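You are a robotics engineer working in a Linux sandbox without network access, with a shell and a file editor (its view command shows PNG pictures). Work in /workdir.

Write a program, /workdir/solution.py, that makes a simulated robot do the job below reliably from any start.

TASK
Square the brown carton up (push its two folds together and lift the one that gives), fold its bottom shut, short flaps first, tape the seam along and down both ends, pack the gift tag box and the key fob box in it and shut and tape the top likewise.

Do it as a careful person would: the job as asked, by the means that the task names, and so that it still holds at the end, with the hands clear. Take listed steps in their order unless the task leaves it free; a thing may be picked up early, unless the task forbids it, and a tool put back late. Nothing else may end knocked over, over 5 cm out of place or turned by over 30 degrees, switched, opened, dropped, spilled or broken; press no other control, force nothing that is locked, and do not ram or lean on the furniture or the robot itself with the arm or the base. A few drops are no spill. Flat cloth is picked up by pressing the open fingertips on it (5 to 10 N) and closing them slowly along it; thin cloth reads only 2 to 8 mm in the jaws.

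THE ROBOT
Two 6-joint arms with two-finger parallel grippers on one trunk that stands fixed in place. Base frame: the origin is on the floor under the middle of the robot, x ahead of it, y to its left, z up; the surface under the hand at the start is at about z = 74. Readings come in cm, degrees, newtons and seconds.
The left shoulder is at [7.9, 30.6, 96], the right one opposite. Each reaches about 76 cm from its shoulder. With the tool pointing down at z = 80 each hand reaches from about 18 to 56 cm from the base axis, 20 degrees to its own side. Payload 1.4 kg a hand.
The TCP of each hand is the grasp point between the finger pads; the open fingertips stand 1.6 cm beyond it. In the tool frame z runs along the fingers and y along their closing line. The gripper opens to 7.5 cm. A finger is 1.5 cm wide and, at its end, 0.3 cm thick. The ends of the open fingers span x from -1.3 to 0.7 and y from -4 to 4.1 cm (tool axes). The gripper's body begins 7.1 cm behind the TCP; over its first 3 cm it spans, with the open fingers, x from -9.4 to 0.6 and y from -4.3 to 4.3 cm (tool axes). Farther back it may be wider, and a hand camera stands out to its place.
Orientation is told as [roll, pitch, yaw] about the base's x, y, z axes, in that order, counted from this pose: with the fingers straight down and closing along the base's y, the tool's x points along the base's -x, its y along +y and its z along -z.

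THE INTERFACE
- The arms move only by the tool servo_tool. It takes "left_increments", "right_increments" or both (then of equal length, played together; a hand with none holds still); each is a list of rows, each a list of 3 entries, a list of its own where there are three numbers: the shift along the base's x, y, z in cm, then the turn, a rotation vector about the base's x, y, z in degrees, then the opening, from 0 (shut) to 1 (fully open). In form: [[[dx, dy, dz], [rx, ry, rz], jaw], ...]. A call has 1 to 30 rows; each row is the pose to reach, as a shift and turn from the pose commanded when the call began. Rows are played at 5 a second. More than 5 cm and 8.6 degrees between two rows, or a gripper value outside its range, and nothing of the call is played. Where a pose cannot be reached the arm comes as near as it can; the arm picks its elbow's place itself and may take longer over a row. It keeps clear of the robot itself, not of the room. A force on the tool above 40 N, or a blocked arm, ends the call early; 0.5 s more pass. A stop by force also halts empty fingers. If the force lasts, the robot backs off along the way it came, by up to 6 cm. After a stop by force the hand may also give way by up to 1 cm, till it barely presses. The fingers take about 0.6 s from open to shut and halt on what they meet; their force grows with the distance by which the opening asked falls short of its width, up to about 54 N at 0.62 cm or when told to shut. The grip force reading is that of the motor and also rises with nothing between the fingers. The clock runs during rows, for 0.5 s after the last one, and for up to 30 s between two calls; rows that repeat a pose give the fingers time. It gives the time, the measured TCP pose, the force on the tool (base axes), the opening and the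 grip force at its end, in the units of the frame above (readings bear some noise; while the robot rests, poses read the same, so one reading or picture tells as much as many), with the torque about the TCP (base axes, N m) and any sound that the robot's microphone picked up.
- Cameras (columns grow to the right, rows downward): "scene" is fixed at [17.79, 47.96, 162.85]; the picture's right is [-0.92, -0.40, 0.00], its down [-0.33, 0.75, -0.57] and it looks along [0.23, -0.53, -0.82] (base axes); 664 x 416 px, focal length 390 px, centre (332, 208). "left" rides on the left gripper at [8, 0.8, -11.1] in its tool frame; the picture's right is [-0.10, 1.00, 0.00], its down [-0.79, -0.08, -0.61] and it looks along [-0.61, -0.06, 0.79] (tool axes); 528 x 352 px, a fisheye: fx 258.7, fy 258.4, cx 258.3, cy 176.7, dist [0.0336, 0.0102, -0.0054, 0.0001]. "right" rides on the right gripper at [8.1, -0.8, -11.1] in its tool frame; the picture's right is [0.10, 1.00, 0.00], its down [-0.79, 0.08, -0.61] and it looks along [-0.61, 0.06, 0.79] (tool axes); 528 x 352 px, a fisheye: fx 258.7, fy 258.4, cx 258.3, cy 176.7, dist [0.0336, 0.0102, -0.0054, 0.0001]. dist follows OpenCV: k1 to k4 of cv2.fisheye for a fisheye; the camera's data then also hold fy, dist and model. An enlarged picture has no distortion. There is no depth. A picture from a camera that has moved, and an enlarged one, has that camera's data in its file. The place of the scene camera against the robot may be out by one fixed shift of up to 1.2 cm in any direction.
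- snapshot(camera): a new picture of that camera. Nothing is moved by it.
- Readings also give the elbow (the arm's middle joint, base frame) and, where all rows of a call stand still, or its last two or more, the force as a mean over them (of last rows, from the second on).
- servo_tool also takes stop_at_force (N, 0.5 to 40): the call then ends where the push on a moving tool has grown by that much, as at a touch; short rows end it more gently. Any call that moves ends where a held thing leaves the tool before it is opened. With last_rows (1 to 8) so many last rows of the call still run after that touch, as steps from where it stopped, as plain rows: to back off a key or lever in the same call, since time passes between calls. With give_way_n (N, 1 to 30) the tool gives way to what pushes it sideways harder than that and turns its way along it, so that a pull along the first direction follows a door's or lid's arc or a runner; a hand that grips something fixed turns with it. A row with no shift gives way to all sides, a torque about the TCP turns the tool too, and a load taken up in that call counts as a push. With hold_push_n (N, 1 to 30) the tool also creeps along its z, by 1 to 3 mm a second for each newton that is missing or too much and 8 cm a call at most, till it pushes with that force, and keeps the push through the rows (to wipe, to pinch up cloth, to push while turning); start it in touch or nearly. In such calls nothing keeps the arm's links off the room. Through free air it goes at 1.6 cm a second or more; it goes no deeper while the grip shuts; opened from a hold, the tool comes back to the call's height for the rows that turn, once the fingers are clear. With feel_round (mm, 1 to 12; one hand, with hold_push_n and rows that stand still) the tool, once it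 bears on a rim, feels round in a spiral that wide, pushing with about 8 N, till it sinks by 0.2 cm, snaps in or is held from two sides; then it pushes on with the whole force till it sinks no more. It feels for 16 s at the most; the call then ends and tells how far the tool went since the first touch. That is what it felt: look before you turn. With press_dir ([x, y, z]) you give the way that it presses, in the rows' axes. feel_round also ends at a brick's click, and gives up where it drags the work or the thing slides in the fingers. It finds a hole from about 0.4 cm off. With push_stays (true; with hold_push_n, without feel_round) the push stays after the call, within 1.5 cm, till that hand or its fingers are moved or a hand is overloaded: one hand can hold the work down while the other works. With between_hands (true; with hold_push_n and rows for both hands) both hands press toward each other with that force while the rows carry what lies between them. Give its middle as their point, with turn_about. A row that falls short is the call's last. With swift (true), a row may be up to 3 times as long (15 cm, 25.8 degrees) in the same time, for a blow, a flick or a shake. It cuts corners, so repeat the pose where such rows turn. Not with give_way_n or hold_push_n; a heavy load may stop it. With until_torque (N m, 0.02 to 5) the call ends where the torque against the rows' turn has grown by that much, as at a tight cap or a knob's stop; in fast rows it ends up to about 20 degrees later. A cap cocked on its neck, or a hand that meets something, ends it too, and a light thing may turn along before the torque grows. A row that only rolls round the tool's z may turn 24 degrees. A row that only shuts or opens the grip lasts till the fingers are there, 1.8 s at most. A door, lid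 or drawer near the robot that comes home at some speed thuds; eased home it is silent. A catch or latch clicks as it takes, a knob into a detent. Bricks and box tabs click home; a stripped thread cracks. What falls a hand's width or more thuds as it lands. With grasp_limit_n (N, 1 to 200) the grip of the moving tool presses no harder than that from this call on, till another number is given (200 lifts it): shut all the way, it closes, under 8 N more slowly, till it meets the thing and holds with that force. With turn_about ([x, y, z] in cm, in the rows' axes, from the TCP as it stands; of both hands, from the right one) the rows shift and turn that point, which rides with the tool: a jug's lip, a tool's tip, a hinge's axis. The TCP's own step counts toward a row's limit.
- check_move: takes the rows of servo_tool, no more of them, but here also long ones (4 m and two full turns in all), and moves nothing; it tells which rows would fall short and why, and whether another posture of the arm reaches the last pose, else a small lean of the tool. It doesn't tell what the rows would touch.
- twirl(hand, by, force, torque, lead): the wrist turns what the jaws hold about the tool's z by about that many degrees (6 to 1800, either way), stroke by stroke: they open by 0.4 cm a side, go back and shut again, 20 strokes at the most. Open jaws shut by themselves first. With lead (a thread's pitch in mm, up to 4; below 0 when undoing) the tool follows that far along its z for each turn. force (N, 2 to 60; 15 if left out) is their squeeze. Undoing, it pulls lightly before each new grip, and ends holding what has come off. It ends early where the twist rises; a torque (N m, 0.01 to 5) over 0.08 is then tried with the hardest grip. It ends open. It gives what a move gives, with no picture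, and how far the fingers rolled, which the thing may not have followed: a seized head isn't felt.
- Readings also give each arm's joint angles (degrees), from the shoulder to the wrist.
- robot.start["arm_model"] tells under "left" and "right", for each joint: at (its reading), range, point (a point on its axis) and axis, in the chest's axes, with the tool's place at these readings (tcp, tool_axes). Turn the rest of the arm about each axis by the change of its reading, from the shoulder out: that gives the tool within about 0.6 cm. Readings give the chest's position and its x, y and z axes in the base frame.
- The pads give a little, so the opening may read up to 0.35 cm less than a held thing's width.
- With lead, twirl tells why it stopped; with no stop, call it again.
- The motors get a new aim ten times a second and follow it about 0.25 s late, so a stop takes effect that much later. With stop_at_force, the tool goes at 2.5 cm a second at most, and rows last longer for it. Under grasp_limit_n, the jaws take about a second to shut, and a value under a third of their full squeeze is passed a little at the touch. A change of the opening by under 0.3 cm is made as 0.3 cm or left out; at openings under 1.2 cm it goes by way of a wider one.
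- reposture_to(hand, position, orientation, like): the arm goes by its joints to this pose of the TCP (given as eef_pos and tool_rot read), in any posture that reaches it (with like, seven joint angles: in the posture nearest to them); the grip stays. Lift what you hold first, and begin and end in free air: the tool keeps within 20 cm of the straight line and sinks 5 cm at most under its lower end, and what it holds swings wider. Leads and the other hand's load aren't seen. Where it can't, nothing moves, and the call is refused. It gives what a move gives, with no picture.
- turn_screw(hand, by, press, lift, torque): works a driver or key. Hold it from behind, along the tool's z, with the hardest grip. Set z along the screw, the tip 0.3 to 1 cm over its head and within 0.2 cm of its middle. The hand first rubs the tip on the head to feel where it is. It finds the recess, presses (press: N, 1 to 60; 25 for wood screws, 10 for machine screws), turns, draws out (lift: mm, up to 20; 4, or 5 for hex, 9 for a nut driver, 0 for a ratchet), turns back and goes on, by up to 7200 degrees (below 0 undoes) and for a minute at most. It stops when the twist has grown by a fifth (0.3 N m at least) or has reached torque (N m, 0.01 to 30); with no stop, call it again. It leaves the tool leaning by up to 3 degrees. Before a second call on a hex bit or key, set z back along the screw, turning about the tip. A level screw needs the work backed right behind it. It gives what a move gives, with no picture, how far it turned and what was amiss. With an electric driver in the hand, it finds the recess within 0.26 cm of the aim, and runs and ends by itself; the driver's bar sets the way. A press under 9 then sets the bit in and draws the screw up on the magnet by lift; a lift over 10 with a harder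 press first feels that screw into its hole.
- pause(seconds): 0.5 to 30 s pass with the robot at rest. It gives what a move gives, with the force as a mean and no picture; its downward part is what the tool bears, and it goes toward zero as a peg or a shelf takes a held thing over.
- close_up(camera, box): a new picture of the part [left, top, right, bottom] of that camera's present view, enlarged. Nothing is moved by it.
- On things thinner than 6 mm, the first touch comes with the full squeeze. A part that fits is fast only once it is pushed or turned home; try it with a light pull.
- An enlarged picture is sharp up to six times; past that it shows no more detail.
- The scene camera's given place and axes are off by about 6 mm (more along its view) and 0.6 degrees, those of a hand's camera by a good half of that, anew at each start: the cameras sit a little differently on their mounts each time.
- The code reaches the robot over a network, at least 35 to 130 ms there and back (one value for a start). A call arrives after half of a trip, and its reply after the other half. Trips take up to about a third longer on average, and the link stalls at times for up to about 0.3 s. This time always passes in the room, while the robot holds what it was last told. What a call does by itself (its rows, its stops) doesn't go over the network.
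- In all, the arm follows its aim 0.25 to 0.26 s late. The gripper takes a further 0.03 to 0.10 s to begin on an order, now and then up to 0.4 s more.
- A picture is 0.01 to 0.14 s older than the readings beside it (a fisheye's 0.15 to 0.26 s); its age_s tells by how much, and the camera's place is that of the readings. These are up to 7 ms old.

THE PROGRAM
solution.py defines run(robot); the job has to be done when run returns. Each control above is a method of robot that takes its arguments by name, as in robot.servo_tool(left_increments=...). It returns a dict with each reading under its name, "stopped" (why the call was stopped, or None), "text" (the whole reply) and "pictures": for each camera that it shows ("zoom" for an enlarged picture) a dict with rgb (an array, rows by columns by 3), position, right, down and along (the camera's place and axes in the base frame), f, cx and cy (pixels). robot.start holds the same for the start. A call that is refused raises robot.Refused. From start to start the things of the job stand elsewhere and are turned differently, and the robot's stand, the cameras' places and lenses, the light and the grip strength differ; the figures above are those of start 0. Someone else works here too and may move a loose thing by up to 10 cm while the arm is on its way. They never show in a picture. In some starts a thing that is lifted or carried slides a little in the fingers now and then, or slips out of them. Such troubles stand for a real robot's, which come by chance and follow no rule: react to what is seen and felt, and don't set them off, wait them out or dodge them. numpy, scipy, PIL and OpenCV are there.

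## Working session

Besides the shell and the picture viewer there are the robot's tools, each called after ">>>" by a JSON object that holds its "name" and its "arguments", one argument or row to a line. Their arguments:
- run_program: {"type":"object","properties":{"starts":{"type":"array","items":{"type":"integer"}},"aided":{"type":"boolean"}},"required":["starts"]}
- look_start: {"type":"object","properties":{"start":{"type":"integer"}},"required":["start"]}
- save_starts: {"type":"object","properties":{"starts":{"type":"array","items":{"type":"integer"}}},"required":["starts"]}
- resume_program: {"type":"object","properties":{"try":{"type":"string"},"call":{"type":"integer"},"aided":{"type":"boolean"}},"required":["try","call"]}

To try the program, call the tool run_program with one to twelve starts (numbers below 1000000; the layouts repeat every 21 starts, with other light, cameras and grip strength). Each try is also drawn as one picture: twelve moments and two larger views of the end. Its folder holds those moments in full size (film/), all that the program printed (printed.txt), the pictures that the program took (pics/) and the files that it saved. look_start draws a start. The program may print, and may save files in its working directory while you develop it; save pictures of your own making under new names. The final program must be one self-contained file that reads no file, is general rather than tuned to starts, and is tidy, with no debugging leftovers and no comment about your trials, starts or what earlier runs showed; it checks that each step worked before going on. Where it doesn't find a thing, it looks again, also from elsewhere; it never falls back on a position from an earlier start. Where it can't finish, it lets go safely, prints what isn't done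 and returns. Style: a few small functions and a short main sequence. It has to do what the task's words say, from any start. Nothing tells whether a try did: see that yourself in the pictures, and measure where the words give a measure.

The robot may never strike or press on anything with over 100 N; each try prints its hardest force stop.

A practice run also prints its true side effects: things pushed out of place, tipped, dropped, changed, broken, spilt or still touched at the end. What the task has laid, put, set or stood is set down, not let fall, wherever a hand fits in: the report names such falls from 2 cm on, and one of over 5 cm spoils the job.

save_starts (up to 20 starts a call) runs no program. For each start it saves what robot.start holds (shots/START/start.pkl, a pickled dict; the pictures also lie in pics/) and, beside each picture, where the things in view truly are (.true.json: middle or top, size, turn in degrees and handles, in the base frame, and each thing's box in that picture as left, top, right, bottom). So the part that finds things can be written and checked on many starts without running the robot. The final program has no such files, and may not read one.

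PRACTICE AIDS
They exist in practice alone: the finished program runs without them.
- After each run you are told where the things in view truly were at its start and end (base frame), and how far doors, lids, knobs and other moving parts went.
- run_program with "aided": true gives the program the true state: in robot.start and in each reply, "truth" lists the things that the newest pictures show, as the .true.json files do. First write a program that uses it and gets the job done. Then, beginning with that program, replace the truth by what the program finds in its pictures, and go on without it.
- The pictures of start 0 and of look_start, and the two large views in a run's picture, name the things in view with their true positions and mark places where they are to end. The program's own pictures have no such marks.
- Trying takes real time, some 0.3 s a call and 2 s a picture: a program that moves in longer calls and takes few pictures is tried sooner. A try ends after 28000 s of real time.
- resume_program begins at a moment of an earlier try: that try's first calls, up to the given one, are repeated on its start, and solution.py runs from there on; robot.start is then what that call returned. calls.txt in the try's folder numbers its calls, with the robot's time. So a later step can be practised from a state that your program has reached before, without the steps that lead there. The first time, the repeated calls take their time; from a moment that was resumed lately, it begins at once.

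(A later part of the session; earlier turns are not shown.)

View /workdir/tmp/m.png

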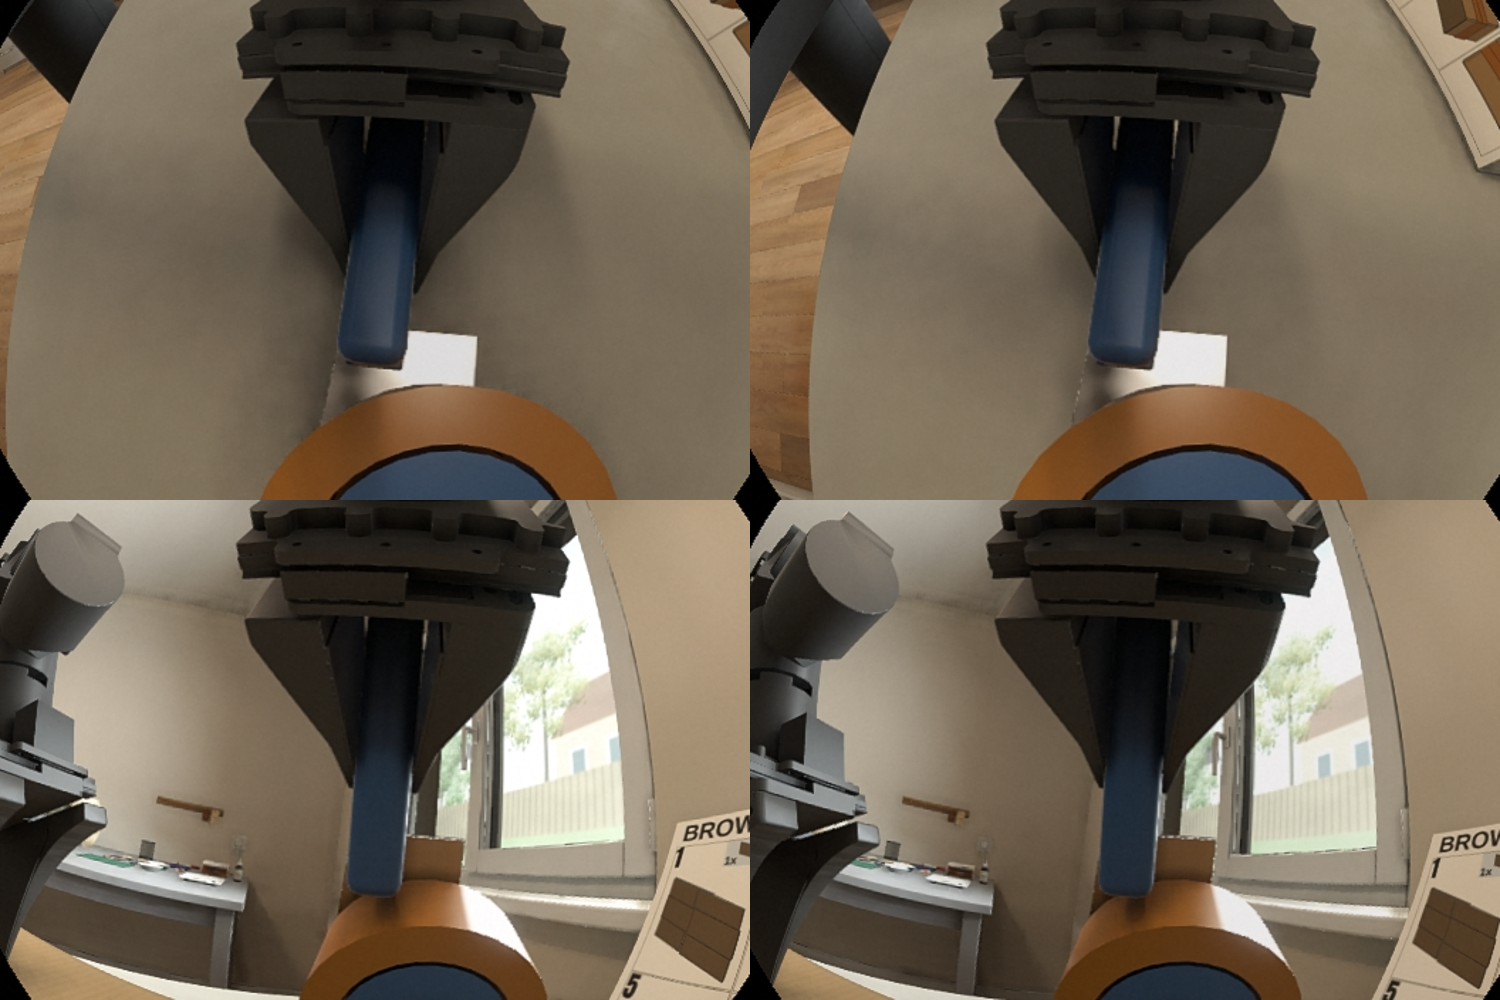

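```bash
cd /workdir; wc -l prog/*; cat prog/a_model.py
```

```text
  286 prog/a_model.py
  231 prog/b_rig.py
  262 prog/c_see.py
  130 prog/d_handle.py
  454 prog/e_carton.py
   83 prog/f_main.py
 1446 total
"""Squares up a flat carton, shuts and tapes its bottom, packs two boxes in it, shuts and tapes its top.

Lengths are in cm, angles in degrees and forces in N, in the robot's base frame. Things are found by
fitting their outlines to the pictures of the two hand cameras. The joints are soft, so a push is
made by commanding the joint deflection that goes with it, and it is felt the same way.
"""
from collections import namedtuple
from contextlib import contextmanager, suppress
from functools import cached_property
from itertools import islice, product

import cv2
import numpy as np
from scipy.ndimage import map_coordinates
from scipy.optimize import least_squares
from scipy.spatial.distance import cdist
from scipy.spatial.transform import Rotation

X, Y, Z = np.eye(3)
NONE = np.zeros(3)
DOWN = np.diag([-1.0, 1.0, -1.0])
TABLE = 74.0


class Failed(Exception):
    """A step didn't work out."""


def check(condition, trouble):
    if not condition:
        raise Failed(trouble)


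# ---------------------------------------------------------------- geometry

def vec(*values):
    return np.array(values, float)


def length(v):
    return np.linalg.norm(v, axis=-1)


def unit(v):
    return v / max(length(v), 1e-9)


def sin(degrees):
    return np.sin(np.radians(degrees))


def cos(degrees):
    return np.cos(np.radians(degrees))


def bearing(v):
    return np.degrees(np.arctan2(v[1], v[0]))


def wrap(angle, near=0.0, period=360):
    return near + (angle - near + period / 2) % period - period / 2


def rot(axis, degrees):
    """Rotation about a unit axis; an array of angles gives a stack of matrices."""
    a = np.asarray(degrees, float)[..., None, None]
    K = np.array([[0, -axis[2], axis[1]], [axis[2], 0, -axis[0]], [-axis[1], axis[0], 0]])
    return np.eye(3) + sin(a) * K + (1 - cos(a)) * (K @ K)


def to_rotvec(R):
    return Rotation.from_matrix(R).as_rotvec(degrees=True)


def from_rotvec(v):
    return Rotation.from_rotvec(v, degrees=True).as_matrix()


def aim(azimuth, tilt, roll=0.0):
    """Tool axes: tilted from straight down toward an azimuth, then rolled about the fingers."""
    return rot(Z, azimuth) @ rot(Y, -tilt) @ DOWN @ rot(Z, roll)


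class Frame:
    """A level frame at a pose (x, y, azimuth) and a height over the table; U is at the azimuth, V left of it."""

    def __init__(self, pose, height=0.0):
        self.origin, self.azimuth, self.axes = vec(*pose[:2], TABLE + height), pose[2], rot(Z, pose[2])
        self.U, self.V = self.axes.T[:2]

    def __call__(self, u, v, z):
        return self.origin + self.axes @ vec(u, v, z)

    def of(self, point):
        return (point - self.origin) @ self.axes


def between(start, end):
    """Poses along the straight way from one to the other."""
    return np.linspace(start, end, int(length((vec(*end) - start) / vec(3, 3, 10))) + 2)


def near(pose, goal, distance, angle):
    return length(pose[:2] - goal[:2]) < distance and abs(wrap(pose[2] - goal[2], period=180)) < angle


class Solid(namedtuple("Solid", "centre axes half round", defaults=[False])):
    """A cuboid, or a disc about its third axis."""
    CUBE = np.array(list(product((-1, 1), repeat=3)))
    DISC = np.array([(cos(a), sin(a), z) for a in range(0, 360, 20) for z in (-1, 1)])

    def moved(self, R, shift):
        return self._replace(centre=R @ self.centre + shift, axes=R @ self.axes)

    def corners(self):
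        return self.centre + ((self.DISC if self.round else self.CUBE) * self.half) @ self.axes.T

    def surface(self):
        grid = np.array(list(product(*(np.linspace(-1, 1, int(half / 2) + 2) for half in self.half))))
        return self.corners() if self.round else self.centre + (grid * self.half) @ self.axes.T

    def distance(self, points):
        local = np.abs((points - self.centre) @ self.axes)
        if self.round:
            local[..., :2] = np.hypot(local[..., :1], local[..., 1:2]) * vec(1, 0)
        out = local - self.half
        return length(np.maximum(out, 0)) + np.minimum(out.max(-1), 0)


def block(low, high):
    return Solid((vec(*low) + high) / 2, np.eye(3), (vec(*high) - low) / 2)


# ---------------------------------------------------------------- the arms' build

LIMITS = np.array([[-148, 148], [-88, 118], [34, 175], [-88, 88], [-88, 88], [-118, 118]])
STIFFNESS = np.radians(vec(80, 80, 80, 10, 10, 10)) * 100  # N cm per degree
FRICTION = vec(50, 60, 50, 8, 8, 6)  # N cm
UPPER_ARM, FOREARM, WRIST, HAND = vec(0, 0, 26.4), vec(24.5, 0, 6), vec(7.4, 0, 0), vec(4.4, 0, 16.63)
TIP = vec(-0.3, 0, 1.6)
OPENING = 7.5


def forward(base, q):
    """Tool position and axes, and the points and axes of the six joints, for one or many postures."""
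    q = np.moveaxis(q, -1, 0)
    swivel = rot(Z, q[0])
    upper, fore, wrist = (swivel @ rot(Y, a) for a in (q[1], q[1] + q[2] - 90, q[1] + q[2] + q[3] - 90))
    R = wrist @ rot(Z, -q[4]) @ rot(X, q[5]) @ rot(Y, 90)
    chain = base + np.cumsum([swivel @ NONE, swivel @ X * 2, upper @ UPPER_ARM, fore @ FOREARM, wrist @ WRIST,
                              R @ NONE], axis=0)
    axes = [swivel @ Z, upper @ Y, upper @ Y, upper @ Y, -wrist @ Z, R @ Z]
    return chain[5] + R @ HAND, R, chain, np.array(axes)


def inverse(base, p, R):
    """Joint angles for a tool pose; beyond the arm's length the elbow comes out stretched, past its limit."""
    wrist = p - R @ HAND - base
    swivel = bearing(wrist)
    R, wrist = rot(Z, -swivel) @ R, rot(Z, -swivel) @ wrist
    sideways = -np.degrees(np.arcsin(np.clip(R[1, 2], -1, 1)))
    pitch = np.degrees(np.arctan2(-R[2, 2], R[0, 2]))
    roll = bearing(((rot(Y, pitch) @ rot(Z, -sideways)).T @ R[:, 1])[1:])
    x, _, z = wrist - rot(Y, pitch) @ WRIST - 2 * X
    a, b, d = length(UPPER_ARM), length(FOREARM), np.hypot(x, z)
    at_shoulder, at_elbow = np.degrees(np.arccos(np.clip([(a * a + d * d - b * b) / (2 * a * d),
                                                          (a * a + b * b - d * d) / (2 * a * b)], -1, 1)))
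    lift, elbow = bearing((z, x)) - at_shoulder, 180 - at_elbow + bearing(FOREARM[::2])
    return vec(swivel, lift, elbow, wrap(pitch - lift - elbow + 90), sideways, roll)


def margin(q):
    return np.minimum(q - LIMITS[:, 0], LIMITS[:, 1] - q).min()


def levers(base, q, point):
    """Joint torques per newton at a point that moves with the hand."""
    _, _, chain, axes = forward(base, q)
    return np.cross(axes, point - chain)


def hand_parts(jaw):
    """Surface points of the two fingers, the body, the motor and the camera, in the tool frame."""
    profile = [(1.6, -0.7, .25), (0.4, -1.7, .4), (-0.8, -2.8, .6), (-2, -3.8, 1), (-3.4, -5, 1.6),
               (-4.7, -7, 2.2), (-5.6, -9.5, 2.6)]
    finger = np.array([(x, jaw * OPENING / 2 + y, z) for z, back, thick in profile
                       for x in np.linspace(back, .65, int(1.8 - back / 2.5) + 1) for y in (0, thick)])
    body = [(x, y, z) for x in np.linspace(-9.5, .6, 5) for y in (-4.3, 0, 4.3) for z in (-7, -9.4)]
    motor = [(-4.4 + 3.5 * cos(a), 3.5 * sin(a), z) for a in range(0, 360, 60) for z in (-12, -16, -20)]
    camera = list(product((6.9, 10.1), (-1.9, 1.9), (-10.9, -14.1))) + [(x, 0, -12) for x in (1, 3, 5)]
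    return [finger, finger * vec(1, -1, 1), np.array(body), np.array(motor), np.array(camera)]


# ---------------------------------------------------------------- the things

CARD = 0.35
HALF_LENGTH, HALF_WIDTH, HALF_HEIGHT, FLAP = 11.0, 7.5, 5.05, 7.6
STANCES = {"standing": np.eye(3), "lying": np.column_stack([X, Z, -Y]), "on end": rot(Y, 90)}
ROLLER = vec(23.55, -3.35, 2.9)  # from the table under the middle of the tape gun's handle
ROOM = [block((-50, -200, 0), (200, 200, TABLE)), block((-15, -43, 0), (15, 43, 89)),
        block((-9, -3.5, 0), (-2, 3.5, 170)), block((69, -90, 0), (200, 60, 78)),
        block((74, -60, 0), (200, 20, 104))]


class Shape(namedtuple("Shape", "solids")):
    """A form that doesn't bend."""

    def bent(self, amounts):
        return self


class Form(namedtuple("Form", "stance shear far near short below", defaults=[0, 0, 0, 0])):
    """The carton's shape: its corner angle, and how far its two long flaps, its short flaps and the flaps
    of its other end are folded in. Its length lies at its azimuth."""

    def bent(self, amounts):
        """The form with its first four angles changed, each in units of how much it tends to vary."""
        play = 0 if self == FLAT else vec(10, 0, 0, 0) if self.stance == "lying" else vec(2, 10, 10, 10)
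        return Form(self.stance, *(self[1:5] + play * amounts), self.below)

    @cached_property
    def solids(self):
        slant = vec(cos(self.shear), sin(self.shear), 0)
        walls = [(-slant * HALF_WIDTH, X, HALF_LENGTH, HALF_HEIGHT, self.far),
                 (slant * HALF_WIDTH, -X, HALF_LENGTH, HALF_HEIGHT, self.near),
                 (X * HALF_LENGTH, slant, HALF_WIDTH, HALF_HEIGHT - CARD, self.short),
                 (-X * HALF_LENGTH, -slant, HALF_WIDTH, HALF_HEIGHT - CARD, self.short)]
        cards = []
        for middle, along, width, height, above in walls:
            inward = vec(-along[1], along[0], 0)
            middle = middle - inward * CARD / 2
            cards.append(Solid(middle, np.column_stack([along, Z, inward]), vec(width, height, CARD / 2)))
            for up, fold in ((Z, above), (-Z, self.below)):
                out, face = up * cos(fold) + inward * sin(fold), inward * cos(fold) - up * sin(fold)
                cards.append(Solid(middle + up * height + out * FLAP / 2, np.column_stack([along, out, face]),
                                   vec(width - .3, FLAP / 2, CARD / 2)))
        cards = [card.moved(STANCES[self.stance], 0) for card in cards]
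        lowest = min(card.centre[2] - np.abs(card.axes[2]) @ card.half for card in cards)
        cards = [card.moved(np.eye(3), -Z * lowest) for card in cards]
        if self == FLAT:  # only its upper layer shows, and the tips of the long flaps under it
            return cards[3:6] + cards[9:] + [card._replace(half=card.half - 2 * X) for card in cards[1:3]]
        return cards


FLAT = Form("lying", 2)


class Thing:
    """Something on the table: its colour, its shape and where it is believed to be."""
    coloured, doubted = slice(None), NONE

    def __init__(self, name, colour, form, pose):
        self.name, self.colour, self.form, self.pose = name, colour, form, vec(*pose)

    def solids(self, pose=None, form=None):
        frame = Frame(self.pose if pose is None else pose)
        return [solid.moved(frame.axes, frame.origin) for solid in (form or self.form).solids]

    def middle(self):
        return np.mean([solid.centre for solid in self.solids()[self.coloured]], axis=0)


class Box(Thing):
    """A small box, with its length at its azimuth. Grasps are tool poses in its own frame."""
    weight, squeeze, period, jaw, skews = 2.4, 28, 180, 1.0, (0, -14, 14)

    def __init__(self, name, colour, size, pose):
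        self.width, self.height, self.balance = size[1], size[2], Z * size[2] / 2
        self.grasps = [(self.balance + Z * 1.5 - rot(Z, way) @ X * sin(tilt) * 2, aim(way, tilt))
                       for tilt in (30, 15, 45, 0, 60, -15, -30, -45) for way in (0, 180)]
        super().__init__(name, colour, Shape([Solid(self.balance, np.eye(3), vec(*size) / 2 - .1)]), pose)


class Gun(Thing):
    """The tape gun as it lies, with its handle at its azimuth: handle, hub, roll, roller and side plate."""
    weight, squeeze, period, width, jaw, balance, coloured = 4.3, 200, 360, 2.2, .7, vec(11, 1.2, 2.9), slice(2)
    grasps = [(vec(3, 0, 2.4), aim(way, tilt))
              for way, tilts in ((0, (30, 20, 40, 10, 50, 0)), (180, (0, -15, 15, 30))) for tilt in tilts]
    skews = (0,)

    def __init__(self, name, colour, pose):
        solids = [block((-6, -1, 1.2), (7, 1, 4.6)), Solid(vec(13.05, 2.5, 5.2), np.eye(3), vec(3.8, 3.8, .3), True),
                  Solid(vec(13.05, 2.5, 2.9), np.eye(3), vec(5.45, 5.45, 2.4), True),
                  Solid(ROLLER, np.eye(3), vec(1.2, 1.2, 2.9), True), block((7, -4, 0), (23.5, 1, .5))]
        super().__init__(name, colour, Shape(solids), pose)
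        self.home = self.pose
```

```bash
cd /workdir; cat prog/b_rig.py
```

```text
# ---------------------------------------------------------------- moving

# A true tool pose; loads are the (point, force) pairs that act on the hand there.
Goal = namedtuple("Goal", "p R jaw loads", defaults=[None, ()])


def fingertip(tip, R, jaw=0.0, push=NONE):
    return Goal(tip - R @ TIP, R, jaw, [(tip, -push)])


class Arm:
    """One arm: its calibration, what it was last told and what it holds."""

    def __init__(self, rig, name, side):
        self.rig, self.name, self.side = rig, name, side
        self.shoulder = vec(6, 30 * side, 96)
        self.home = Goal(vec(25, 22 * side, 111), aim(-45 * side, 40), 1.0)
        self.errors = np.zeros(15)  # joint zeros, tool shift, camera shift, camera turn
        self.order, self.give = self.read(), np.zeros(6)  # the commanded angles, and how far loads bend them
        self.jaw, self.held, self.grasp, self.casts, self.adrift = 1.0, None, None, [], False
        middle = vec(35, 25 * side, 90)
        self.drift = np.radians(levers(self.shoulder, inverse(self.shoulder, middle, DOWN), middle))
        camera, (p, R, _, _) = rig.reading["pictures"][name], forward(self.shoulder, self.order)
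        self.mount = R.T @ (camera["position"] - p), R.T @ camera_axes(camera)

    @property
    def other(self):
        return self.rig.arms[self.side > 0]

    def base(self, errors=None):
        """The true shoulder: whatever the joint zeros, the readings are nearly right in the middle of the range."""
        errors = self.errors if errors is None else errors
        return self.shoulder + errors[6:9] - errors[:6] @ self.drift

    def read(self):
        R = Rotation.from_euler("xyz", self.rig.reading[self.name + "_tool_rot"], degrees=True).as_matrix() @ DOWN
        return inverse(self.shoulder, vec(*self.rig.reading[self.name + "_eef_pos"]), R)

    def anchor(self):
        """A call that ended early leaves the commanded pose unknown; this sets it anew, once there is room."""
        p, R = forward(self.shoulder, self.order)[:2]
        with suppress(self.rig.robot.Refused):
            self.rig.robot.reposture_to(hand=self.name, position=p.tolist(),
                                        orientation=Rotation.from_matrix(R @ DOWN).as_euler("xyz", degrees=True).tolist(),
                                        like=list(self.rig.reading[self.name + "_joint angles"]))
            self.adrift = False

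    def joints(self):
        return self.read() + self.errors[:6]

    def pose(self):
        return forward(self.base(), self.joints())[:2]

    def tip(self):
        p, R = self.pose()
        return p + R @ TIP

    def gap(self):
        return self.rig.reading[self.name + "_finger_gap"]

    def push(self, point, loads=()):
        """The force that the hand puts out at a point, beyond bearing the known loads."""
        base, q = self.base(), self.joints()
        torque = (self.order - self.read()) * STIFFNESS + sum(levers(base, q, at) @ force for at, force in loads)
        return np.linalg.lstsq(levers(base, q, point) / FRICTION[:, None], torque / FRICTION, rcond=None)[0]

    def solve(self, goal):
        """The command for a goal, and how far the goal's loads bend the joints."""
        q = inverse(self.base(), goal.p, goal.R)
        give = sum((levers(self.base(), q, at) @ force for at, force in goal.loads), np.zeros(6)) / STIFFNESS
        return q - give - self.errors[:6], give

    def slack(self, goals):
        return min(margin(self.solve(goal)[0]) for goal in goals)

    def move(self, *goals, **pace):
        self.rig.move({self: goals}, **pace)

    def grip(self, jaw, force=200):
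        self.rig.play({self: [(self.order, jaw)]}, 1, 1, rest=4, grasp_limit_n=force)

    def spheres(self, postures, jaw):
        """Centres and radii of spheres over the hand, what it holds and the links, for many postures."""
        p, R, chain, _ = forward(self.base(), postures)
        load = [(solid.surface() - self.grasp[0]) @ self.grasp[1] for solid in self.held.form.solids] if self.held else []
        points = np.vstack(hand_parts(jaw) + load)
        links = [chain[i] + (chain[i + 1] - chain[i]) * t for i, n in ((1, 3), (2, 6), (3, 2))
                 for t in np.linspace(0, 1, n + 1)[1:]]
        centres = np.concatenate([p[:, None] + points @ R.transpose(0, 2, 1), np.stack(links, 1)], 1)
        return centres, np.r_[np.zeros(len(points)), np.full(len(links), 3.5)]

    def clearance(self, postures, jaw, skip=None):
        """For each posture, the least distance to the room, the things, the other arm and the shoulder."""
        centres, radii = self.spheres(postures, jaw)
        things = [thing for thing in self.rig.things if thing not in (skip, self.held, self.other.held)]
        gaps = np.min([s.distance(centres) for s in ROOM + [s for thing in things for s in thing.solids()]], axis=0)
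        points, sizes = self.other.spheres(self.other.joints()[None], self.other.jaw)
        apart = (cdist(centres.reshape(-1, 3), points[0]) - sizes).min(1).reshape(gaps.shape) - 2.5
        own = np.where(radii, np.inf, length(centres - self.shoulder) - 5.5)
        return (np.min([gaps, apart, own], axis=0) - radii).min(1)

    def room(self, goals, jaw, skip=None):
        return self.clearance(np.array([inverse(self.base(), goal.p, goal.R) for goal in goals]), jaw, skip)

    def route(self, corners, jaw):
        """Postures along a route in joint space, and by how much it keeps clear of everything."""
        legs = [np.linspace(a, b, int(np.abs(b - a).max() / 3) + 2)[1:] for a, b in zip(corners, corners[1:])]
        postures = np.vstack([corners[0], *legs])
        gaps = self.clearance(postures, jaw)
        gone = np.r_[0, np.cumsum(length(np.diff(forward(NONE, postures)[0], axis=0)))]
        need = np.minimum(2.5, np.minimum(gaps[0] + gone / 6, gaps[-1] + (gone[-1] - gone) / 6) - .4)
        return postures, (gaps - need).min()

    def detours(self, start, end):
        """Routes to try: straight, over the top, by way of home, then through random postures."""
        def raised(q, height):
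            p, R, _, _ = forward(NONE, q)
            return np.clip(inverse(NONE, p + Z * height, R), LIMITS[:, 0] + 8, LIMITS[:, 1] - 8)
        yield [start, end]
        for height in (5, 10, 16):
            yield [start, raised((start + end) / 2, height), end]
            yield [start, raised(start, height), raised(end, height), end]
        yield [start, raised(start, 5), inverse(self.shoulder, *self.home[:2]), raised(end, 5), end]
        chance = np.random.default_rng(0)
        for spread in np.linspace(6, 30, 150):
            yield [start, *(raised(q + chance.normal(0, spread, 6), 6) for q in (start, end)), end]

    def travel(self, goal):
        """Goes to a goal through free air, round whatever is in the way."""
        (order, give), zeros = self.solve(goal), self.errors[:6]
        check(margin(order) >= 0, f"the {self.name} arm can't reach {goal.p.round()}")
        jaw, best = self.jaw if goal.jaw is None else goal.jaw, (None, -np.inf)
        for corners in self.detours(self.order + self.give + zeros, order + give + zeros):
            best = max(best, self.route(corners, max(jaw, self.jaw)), key=lambda route: route[1])
            if best[1] >= 0:
                break
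        check(best[1] > -1, f"the {self.name} arm has no free way to {goal.p.round()}")
        postures = best[0] - np.linspace(self.give, give, len(best[0])) - zeros
        self.give = give
        self.rig.play({self: [(q, jaw) for q in spaced(postures)]}, step=4.8, turn=8.4)

    def look(self):
        self.rig.call("pause", seconds=.5)
        return View(self, self.rig.robot.snapshot(camera=self.name)["pictures"][self.name])


class Rig:
    """The two arms and what is known of the things around them."""

    def __init__(self, robot):
        self.robot, self.reading, self.heard = robot, robot.start, []
        self.carton = Thing("brown carton", "brown", FLAT, (48, -22, -85))
        self.tags = Box("gift tag box", "green", (12.5, 5.2, 7.5), (50, 10, 0))
        self.fobs = Box("key fob box", "red", (11, 5, 6), (50, 10, 0))
        self.gun = Gun("tape gun", "blue", (43, -53, 0))
        self.things = [self.carton, self.tags, self.fobs, self.gun]
        self.arms = self.left, self.right = Arm(self, "left", 1), Arm(self, "right", -1)

    def call(self, control, **options):
        try:
            self.reading = getattr(self.robot, control)(**options)
        except self.robot.Refused as refusal:
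            self.reading = {**self.reading, "text": "", "stopped": str(refusal)}
        lines = self.reading["text"].splitlines()
        self.heard += [sound for line in lines if line.startswith("heard:") for sound in line[6:].strip().split(", ")]
        trouble = self.reading["stopped"] or next((line for line in lines if "out of reach" in line), None)
        for arm in self.arms if trouble else ():
            arm.order, arm.give, arm.adrift = arm.read(), np.zeros(6), True
        check(not trouble, trouble)

    def play(self, orders, step, turn, rest=0, **options):
        """Leads the arms together through lists of (joint command, jaw), on straight lines."""
        for arm in orders:
            if arm.adrift:
                arm.anchor()
        rows = {arm: [] for arm in orders}
        start = last = {arm: forward(arm.shoulder, arm.order)[:2] for arm in orders}
        for stage in zip(*orders.values()):
            ends = {arm: forward(arm.shoulder, q)[:2] for arm, (q, _) in zip(orders, stage)}
            legs = {arm: (p - last[arm][0], to_rotvec(R @ last[arm][1].T)) for arm, (p, R) in ends.items()}
            count = int(max(max(length(d) / step, length(w) / turn) for d, w in legs.values())) + 1
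            for arm, (_, jaw) in zip(orders, stage):
                arm.jaw = arm.jaw if jaw is None else jaw
                (p, R), (d, w) = last[arm], legs[arm]
                rows[arm] += [(p + d * t, from_rotvec(w * t) @ R, float(arm.jaw)) for t in np.arange(1, count + 1) / count]
            last = ends
        rows = {arm: way + way[-1:] * rest for arm, way in rows.items()}
        while any(rows.values()):
            count = min(min(30, within_half_turn(start[arm][1], way)) for arm, way in rows.items())
            for arm, way in rows.items():
                (p0, R0), rows[arm], start[arm] = start[arm], way[count:], way[count - 1][:2]
                options[arm.name + "_increments"] = [[(p - p0).tolist(), to_rotvec(R @ R0.T).tolist(), jaw]
                                                     for p, R, jaw in way[:count]]
                arm.order = inverse(arm.shoulder, *start[arm])
            self.call("servo_tool", **options)

    def move(self, ways, step=1.0, turn=6.0, rest=0):
        """Moves one arm, or both together, through lists of goals."""
        for arm, goals in ways.items():
            check(arm.slack(goals) >= 0, f"the {arm.name} arm can't reach all of the way to {goals[-1].p.round()}")
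        for arm, goals in ways.items():
            arm.give = arm.solve(goals[-1])[1]
        self.play({arm: [(arm.solve(goal)[0], goal.jaw) for goal in goals] for arm, goals in ways.items()},
                  step, turn, rest)

    def travel(self, goals):
        """Takes the arms to their goals one after the other; one that is in the way makes room."""
        arms = sorted(goals, key=lambda arm: -arm.room([goals[arm]], 1.0)[0])
        if arms[0].room([goals[arms[0]]], 1.0)[0] < 1.5:
            arms[0].other.travel(arms[0].other.home)
        for arm in arms:
            arm.travel(goals[arm])

    def both(self, goal, *stages, **pace):
        """Moves both arms through goal(arm, *stage) for each stage."""
        self.move({arm: [goal(arm, *stage) for stage in stages] for arm in self.arms}, **pace)


def within_half_turn(R0, rows):
    return next((i for i, row in enumerate(rows) if np.trace(row[1] @ R0.T) < -.9), len(rows))


def spaced(postures):
    """The same route with one posture for each row that the servo plays."""
    p, R, _, _ = forward(NONE, postures)
    turns = length(to_rotvec(R[1:] @ R[:-1].transpose(0, 2, 1)))
    rows = np.r_[0, np.cumsum(np.maximum(length(np.diff(p, axis=0)) / 3.5, turns / 7.5) + 1e-6)]
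    marks = np.linspace(0, rows[-1], int(rows[-1]) + 2)[1:]
    return np.column_stack([np.interp(marks, rows, q) for q in postures.T])
```

```bash
cd /workdir; cat prog/c_see.py
```

```text
# ---------------------------------------------------------------- seeing

LENS, PICTURE = np.array([[260, 0, 400], [0, 260, 260], [0, 0, 1.0]]), (800, 360)
CAMERA, SIGHT = vec(8, 0, -11.1), vec(-sin(16), 0, cos(16))  # in the tool frame; the sight line clears the fingers

Colour = namedtuple("Colour", "hue span faint full tint")  # faint and full are saturations; the tint marks edges
COLOURS = {"brown": Colour(32, 11, .2, .27, X - Z), "green": Colour(155, 42, .22, .36, Y - X),
           "red": Colour(-8, 22, .2, .55, X - Y), "blue": Colour(215, 12, .36, .46, Z - X)}
ERROR_SIZES = np.repeat([.7, 2.5, .3, .25, .4], 3)
Edges = namedtuple("Edges", "view weights pixels normals sizes sought")
Fit = namedtuple("Fit", "count share overlap pose form")


def camera_axes(picture):
    return from_rotvec(to_rotvec(np.column_stack([picture[axis] for axis in ("right", "down", "along")])))


def sample(image, pixels, order=1):
    return map_coordinates(image, [pixels[..., 1], pixels[..., 0]], order=order)


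def cover(outlines):
    mask = np.zeros(PICTURE[::-1], np.uint8)
    for pixels in outlines:
        cv2.fillConvexPoly(mask, cv2.convexHull(np.int32(pixels * 8)), 1, shift=3)
    return mask


def colour_cast(rgb, free):
    """The logarithm of the colour that the nearly grey pixels have."""
    plain, cast = np.log(rgb[(free > 0) & (rgb.max(2) < 250) & (rgb.min(2) > 50)][::9]), np.zeros(3)
    for spread in (.5, .25, .15):
        grey = plain[np.ptp(plain - cast, axis=1) < spread]
        cast = grey.mean(0) if len(grey) > 200 else cast
    return cast - cast.mean()


def evidence(hsv, colour):
    """How much each pixel speaks for the colour, from -1 to 1; all but brown things carry pale labels."""
    depth = np.clip((hsv[..., 1] - colour.faint) / (colour.full - colour.faint), -1, 1)
    own = np.where(np.abs(wrap(hsv[..., 0] - colour.hue)) < colour.span, depth, -1)
    if colour is not COLOURS["brown"]:
        patches = cv2.findContours(np.uint8(own > .1), cv2.RETR_EXTERNAL, cv2.CHAIN_APPROX_SIMPLE)[0]
        own = np.maximum(own, np.where(cover(patches), .3, -1))
    return own


class View:
    """A hand camera's picture with the lens's bending taken out and the robot's own parts blanked."""

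    def __init__(self, arm, picture):
        self.arm, self.q = arm, arm.read()
        lens = np.array([[picture["f"], 0, picture["cx"] - .5], [0, picture["fy"], picture["cy"] - .5], [0, 0, 1]])
        maps = cv2.fisheye.initUndistortRectifyMap(lens, vec(*picture["dist"]), np.eye(3), LENS, PICTURE, cv2.CV_32F)
        rgb = cv2.remap(cv2.GaussianBlur(np.float32(picture["rgb"]), (0, 0), .6), *maps, cv2.INTER_LINEAR)
        (p, R), (centres, radii) = arm.pose(), arm.other.spheres(arm.other.joints()[None], arm.other.jaw)
        parts = [p + part @ R.T for part in hand_parts(arm.gap() / OPENING)[:2]]
        parts += [centre + Solid.CUBE * (radius + 1.5) for centre, radius in zip(centres[0], radii)]
        blank = cover(self.project(part) for part in parts if self.local(part)[:, 2].min() > 1) | (rgb.max(2) < 4)
        self.free = 1 - cv2.dilate(blank, np.ones((11, 11)))
        arm.casts.append(colour_cast(rgb, self.free))
        self.rgb = np.float32(rgb / np.exp(np.median(arm.casts, axis=0)))
        hsv = cv2.cvtColor(self.rgb, cv2.COLOR_RGB2HSV)
        self.evidence = {name: evidence(hsv, colour) * self.free for name, colour in COLOURS.items()}
        self.tint = {name: self.rgb @ np.float32(colour.tint) for name, colour in COLOURS.items()}

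    def local(self, points, errors=None):
        errors = self.arm.errors if errors is None else errors
        (p, R, _, _), (place, axes) = forward(self.arm.base(errors), self.q + errors[:6]), self.arm.mount
        return (points - p - R @ (place + errors[9:12])) @ (R @ from_rotvec(errors[12:]) @ axes)

    def project(self, points, errors=None):
        seen = self.local(points, errors) @ LENS.T
        return seen[..., :2] / np.maximum(seen[..., 2:], 1)


def shown(thing, pose=None, form=None):
    return thing.solids(pose, form)[thing.coloured]


def corners_of(solids):
    return np.vstack([solid.corners() for solid in solids])


def outline(view, solids):
    """Points along the silhouette, as weights of the corners, with their pixels and outward normals."""
    corners = corners_of(solids)
    pixels, picks, local = view.project(corners), np.eye(len(corners)), view.local(corners)
    hulls, weights, normals, first = [], [], [], 0
    for solid in solids:
        own = first + np.arange(len(solid.corners()))
        first += len(own)
        if solid.half[2] < CARD:  # a card's cut edges are dark: only its nearer face shows its colour
            own = min(own[::2], own[1::2], key=lambda face: length(local[face].mean(0)))
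        hulls.append(own[cv2.convexHull(np.float32(pixels[own]), returnPoints=False)[:, 0]])
        for a, b in zip(hulls[-1], np.roll(hulls[-1], -1)):
            count = min(int(length(pixels[b] - pixels[a]) / 5 + .5), 30)
            shares = (np.arange(count)[:, None] + .5) / max(count, 1)
            weights.append(picks[a] * (1 - shares) + picks[b] * shares)
            normals.append(np.tile(unit(pixels[b] - pixels[a])[::-1] * vec(1, -1), (count, 1)))
    weights, normals = np.vstack(weights), np.vstack(normals)
    body, pixels = cover(pixels[hull] for hull in hulls), view.project(weights @ corners)
    outside = np.max([sample(body, pixels + normals * reach, 0) for reach in (3, 7)], axis=0)
    seen = sample(view.free, pixels, 0) * sample(body, pixels - 3 * normals, 0) > outside
    return weights[seen], pixels[seen], normals[seen]


def match(view, colour, solids, window):
    """Where the picture has the colour's edge, within a window across the silhouette that widens nearby."""
    weights, pixels, normals = outline(view, solids)
    sizes = np.clip(30 / view.local(weights @ corners_of(solids))[:, 2], 1, 2)
    steps = np.arange(-2 * window - 3, 2 * window + 3.1, .5)

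    def across(image, shift, order=1):
        return sample(image, pixels[:, None] + normals[:, None] * (steps + shift)[:, None], order)
    tint = view.tint[colour]
    drop = across(tint, -1.5) - across(tint, 1.5)
    likely = drop * (across(tint, 3) < .6 * across(tint, -3)) * (across(view.evidence[colour], -3, 0) > 0)
    likely *= across(view.free, 3, 0) * (np.abs(steps) <= window * sizes[:, None])
    peak = likely.max(1, keepdims=True)
    crest = np.maximum(drop - .6 * peak, 1e-9) * (np.abs(steps - steps[likely.argmax(1), None]) < 3)
    pixels, found = pixels + normals * (crest @ steps / crest.sum(1))[:, None], peak[:, 0] > 4
    return Edges(view, weights[found], pixels[found], normals[found], sizes[found], len(pixels))


def misfit(edges, corners, errors=None):
    return ((edges.view.project(edges.weights @ corners, errors) - edges.pixels) * edges.normals).sum(1) / edges.sizes


def overlap(thing, views, pose=None, form=None):
    """How many pixels within the thing's silhouette have its colour, less those that haven't."""
    solids = shown(thing, pose, form)
    return sum((view.evidence[thing.colour] * cover(view.project(s.corners()) for s in solids)).sum() for view in views)


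def rough_poses(thing, form, views, spans):
    """The likeliest poses on a grid about the believed one: those where most of the thing has its colour."""
    solids = shown(thing, NONE, form)
    inner = np.vstack([s.centre + (s.corners() - s.centre) * share for s in solids for share in (.8, .4)])
    inner = inner[np.random.default_rng(0).permutation(len(inner))[:64]]
    grid = [np.arange(-(span // step), span // step + 1) * step for span, step in zip(spans, (1.2, 1.2, 7))]
    offsets = np.array(list(product(*grid)))
    poses = thing.pose + offsets
    points = inner @ rot(Z, -poses[:, 2]) + (poses * vec(1, 1, 0))[:, None]
    score = sum(sample(view.evidence[thing.colour], view.project(points), 0).sum(1) for view in views)
    score = score - length(offsets / spans)
    for _ in range(4):
        best = poses[score.argmax()]
        yield best
        score[length((poses - best) / vec(4, 4, 25)) < 1] = -np.inf


def refine(thing, form, views, start):
    """Fits the pose, and how the form is bent, to the edges in the pictures."""
    def misfits(x):
        corners = corners_of(shown(thing, x[:3], form.bent(x[3:])))
        return np.concatenate([misfit(e, corners) for e in edges])

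    def residuals(x):
        tamed = np.arctan(misfits(x) * 2 / window) * window / 2
        return np.r_[tamed * 3 / np.sqrt(len(tamed) + 15), (x - prior) / sizes]
    x = prior = np.r_[start, 0, 0, 0, 0]
    sizes = vec(1, 1, 3, 1, 1, 1, 1)
    for window in (16, 10, 6, 4):
        edges = [match(view, thing.colour, shown(thing, x[:3], form.bent(x[3:])), window) for view in views]
        x = least_squares(residuals, x, x_scale=sizes, max_nfev=6).x
    count, pose, form = (np.abs(misfits(x)) < 2.5).sum(), x[:3], form.bent(x[3:])
    return Fit(count, count / max(sum(e.sought for e in edges), 1), overlap(thing, views, pose, form), pose, form)


def worth(fit):
    return fit.overlap * (1 + fit.share)


def best_fit(thing, form, views, spans):
    fits = [refine(thing, form, views, thing.pose)]
    for pose in rough_poses(thing, form, views, spans):
        if not any(near(pose, fit.pose, 2, 8) and fit.share > .5 for fit in fits):
            fits.append(refine(thing, form, views, pose))
        if max(fits, key=worth).share > .7:
            break
    return max(fits, key=worth)


def recognise(thing, views, forms=(), spans=(11, 11, 35)):
    """Updates the thing's pose, and which of the forms it has, and tells whether the pictures show it."""
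    fit = max((best_fit(thing, form, views, spans) for form in forms or [thing.form]), key=worth)
    found = fit.count >= 15 and fit.share >= .45 and fit.overlap > 0
    if found:
        thing.pose, thing.form = fit.pose, fit.form
    return found


def viewpoints(arm, thing):
    """Free postures from which the hand's camera has the thing above the fingers."""
    target, goals = thing.middle(), []
    distances = (38, 46) if target[2] > TABLE + 6 else (27, 35, 45)
    for azimuth, steep, distance, roll in product(range(-120, 121, 15), (10, 25, 40, 55), distances, (-30, 0, 30)):
        R = aim(azimuth, steep - 16, roll)
        goals.append(Goal(target - R @ (SIGHT * distance + CAMERA), R, 1.0))
    options = [(inverse(arm.base(), goal.p, goal.R), goal) for goal in goals]
    options = [(q, goal) for q, goal in options if margin(q) > 8 and q[2] > 55]
    free = arm.clearance(np.array([q for q, _ in options]), 1.0) > 4.5 if options else []
    return [option for option, ok in zip(options, free) if ok]


def survey(arm, thing):
    """Pictures of the thing: from the nearest place, then from postures that differ as much as they can."""
    taken = []
    while options := viewpoints(arm, thing):
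        q, goal = (max(options, key=lambda option: length(option[0] - taken).min()) if taken else
                   min(options, key=lambda option: length(option[0] - arm.joints())))
        taken.append(q)
        arm.travel(goal)
        yield arm.look()


def find(thing, arms, forms=(), spans=(11, 11, 35)):
    """Looks for the thing about its believed place; if it isn't there, looks again, more widely and from elsewhere."""
    surveys, views, found = [survey(arm, thing) for arm in arms], [], False
    for wider in (1, 1.4, 1.8, 1.8):
        pose, views = thing.pose, views[-len(arms):] + [view for pictures in surveys for view in islice(pictures, 1)]
        if views and recognise(thing, views, forms, vec(*spans) * wider):
            found = True
            if near(thing.pose, pose, 5, 30):
                break
    check(found, f"the {thing.name} isn't to be seen")
    return views


def confirm(thing, arms):
    """Looks from where the hands are, just before they touch the thing, as it may have been moved, and tells
    where it seems to be. This close view is overruled where better ones have since found it in the same place."""
    pose, form, doubted = thing.pose, thing.form, thing.doubted
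    found = recognise(thing, [arm.look() for arm in arms])
    seen, thing.pose, thing.form = thing.pose, pose, form
    if found and near(seen, pose, 2.1, 11):
        return seen
    thing.doubted = pose
    check(near(doubted, pose, 1.5, 5), f"the {thing.name} may have been moved")
    return pose


def calibrate(rig, count):
    """Fits the errors of both arms and their cameras, and the flat carton's pose, to many pictures of it."""
    def residuals(x):
        corners, errors = corners_of(shown(carton, x[:3])), dict(zip(rig.arms, x[3:].reshape(2, -1)))
        return np.concatenate([misfit(e, corners, errors[e.view.arm]) * .4 for e in edges] + [x[3:] / sizes[3:]])
    carton, views, sizes = rig.carton, [], np.r_[1, 1, 2, ERROR_SIZES, ERROR_SIZES]
    for arm in rig.arms:
        arm.other.travel(arm.other.home)
        views += [arm.other.look(), *islice(survey(arm, carton), count)]
    poses = [next(rough_poses(carton, FLAT, [view], (11, 11, 21))) for view in views]
    for window in (20, 16, 8, 4, 3):
        edges = [match(view, carton.colour, shown(carton, pose), window) for view, pose in zip(views, poses)]
        x = least_squares(residuals, np.r_[carton.pose, rig.left.errors, rig.right.errors], loss="soft_l1",
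                          f_scale=window / 10, x_scale=sizes, max_nfev=8).x
        carton.pose, (rig.left.errors, rig.right.errors) = x[:3], x[3:].reshape(2, -1)
        poses = [carton.pose] * len(views)
    return (np.abs(residuals(x)[:-30]) < .6).sum() / max(sum(e.sought for e in edges), 1)
```

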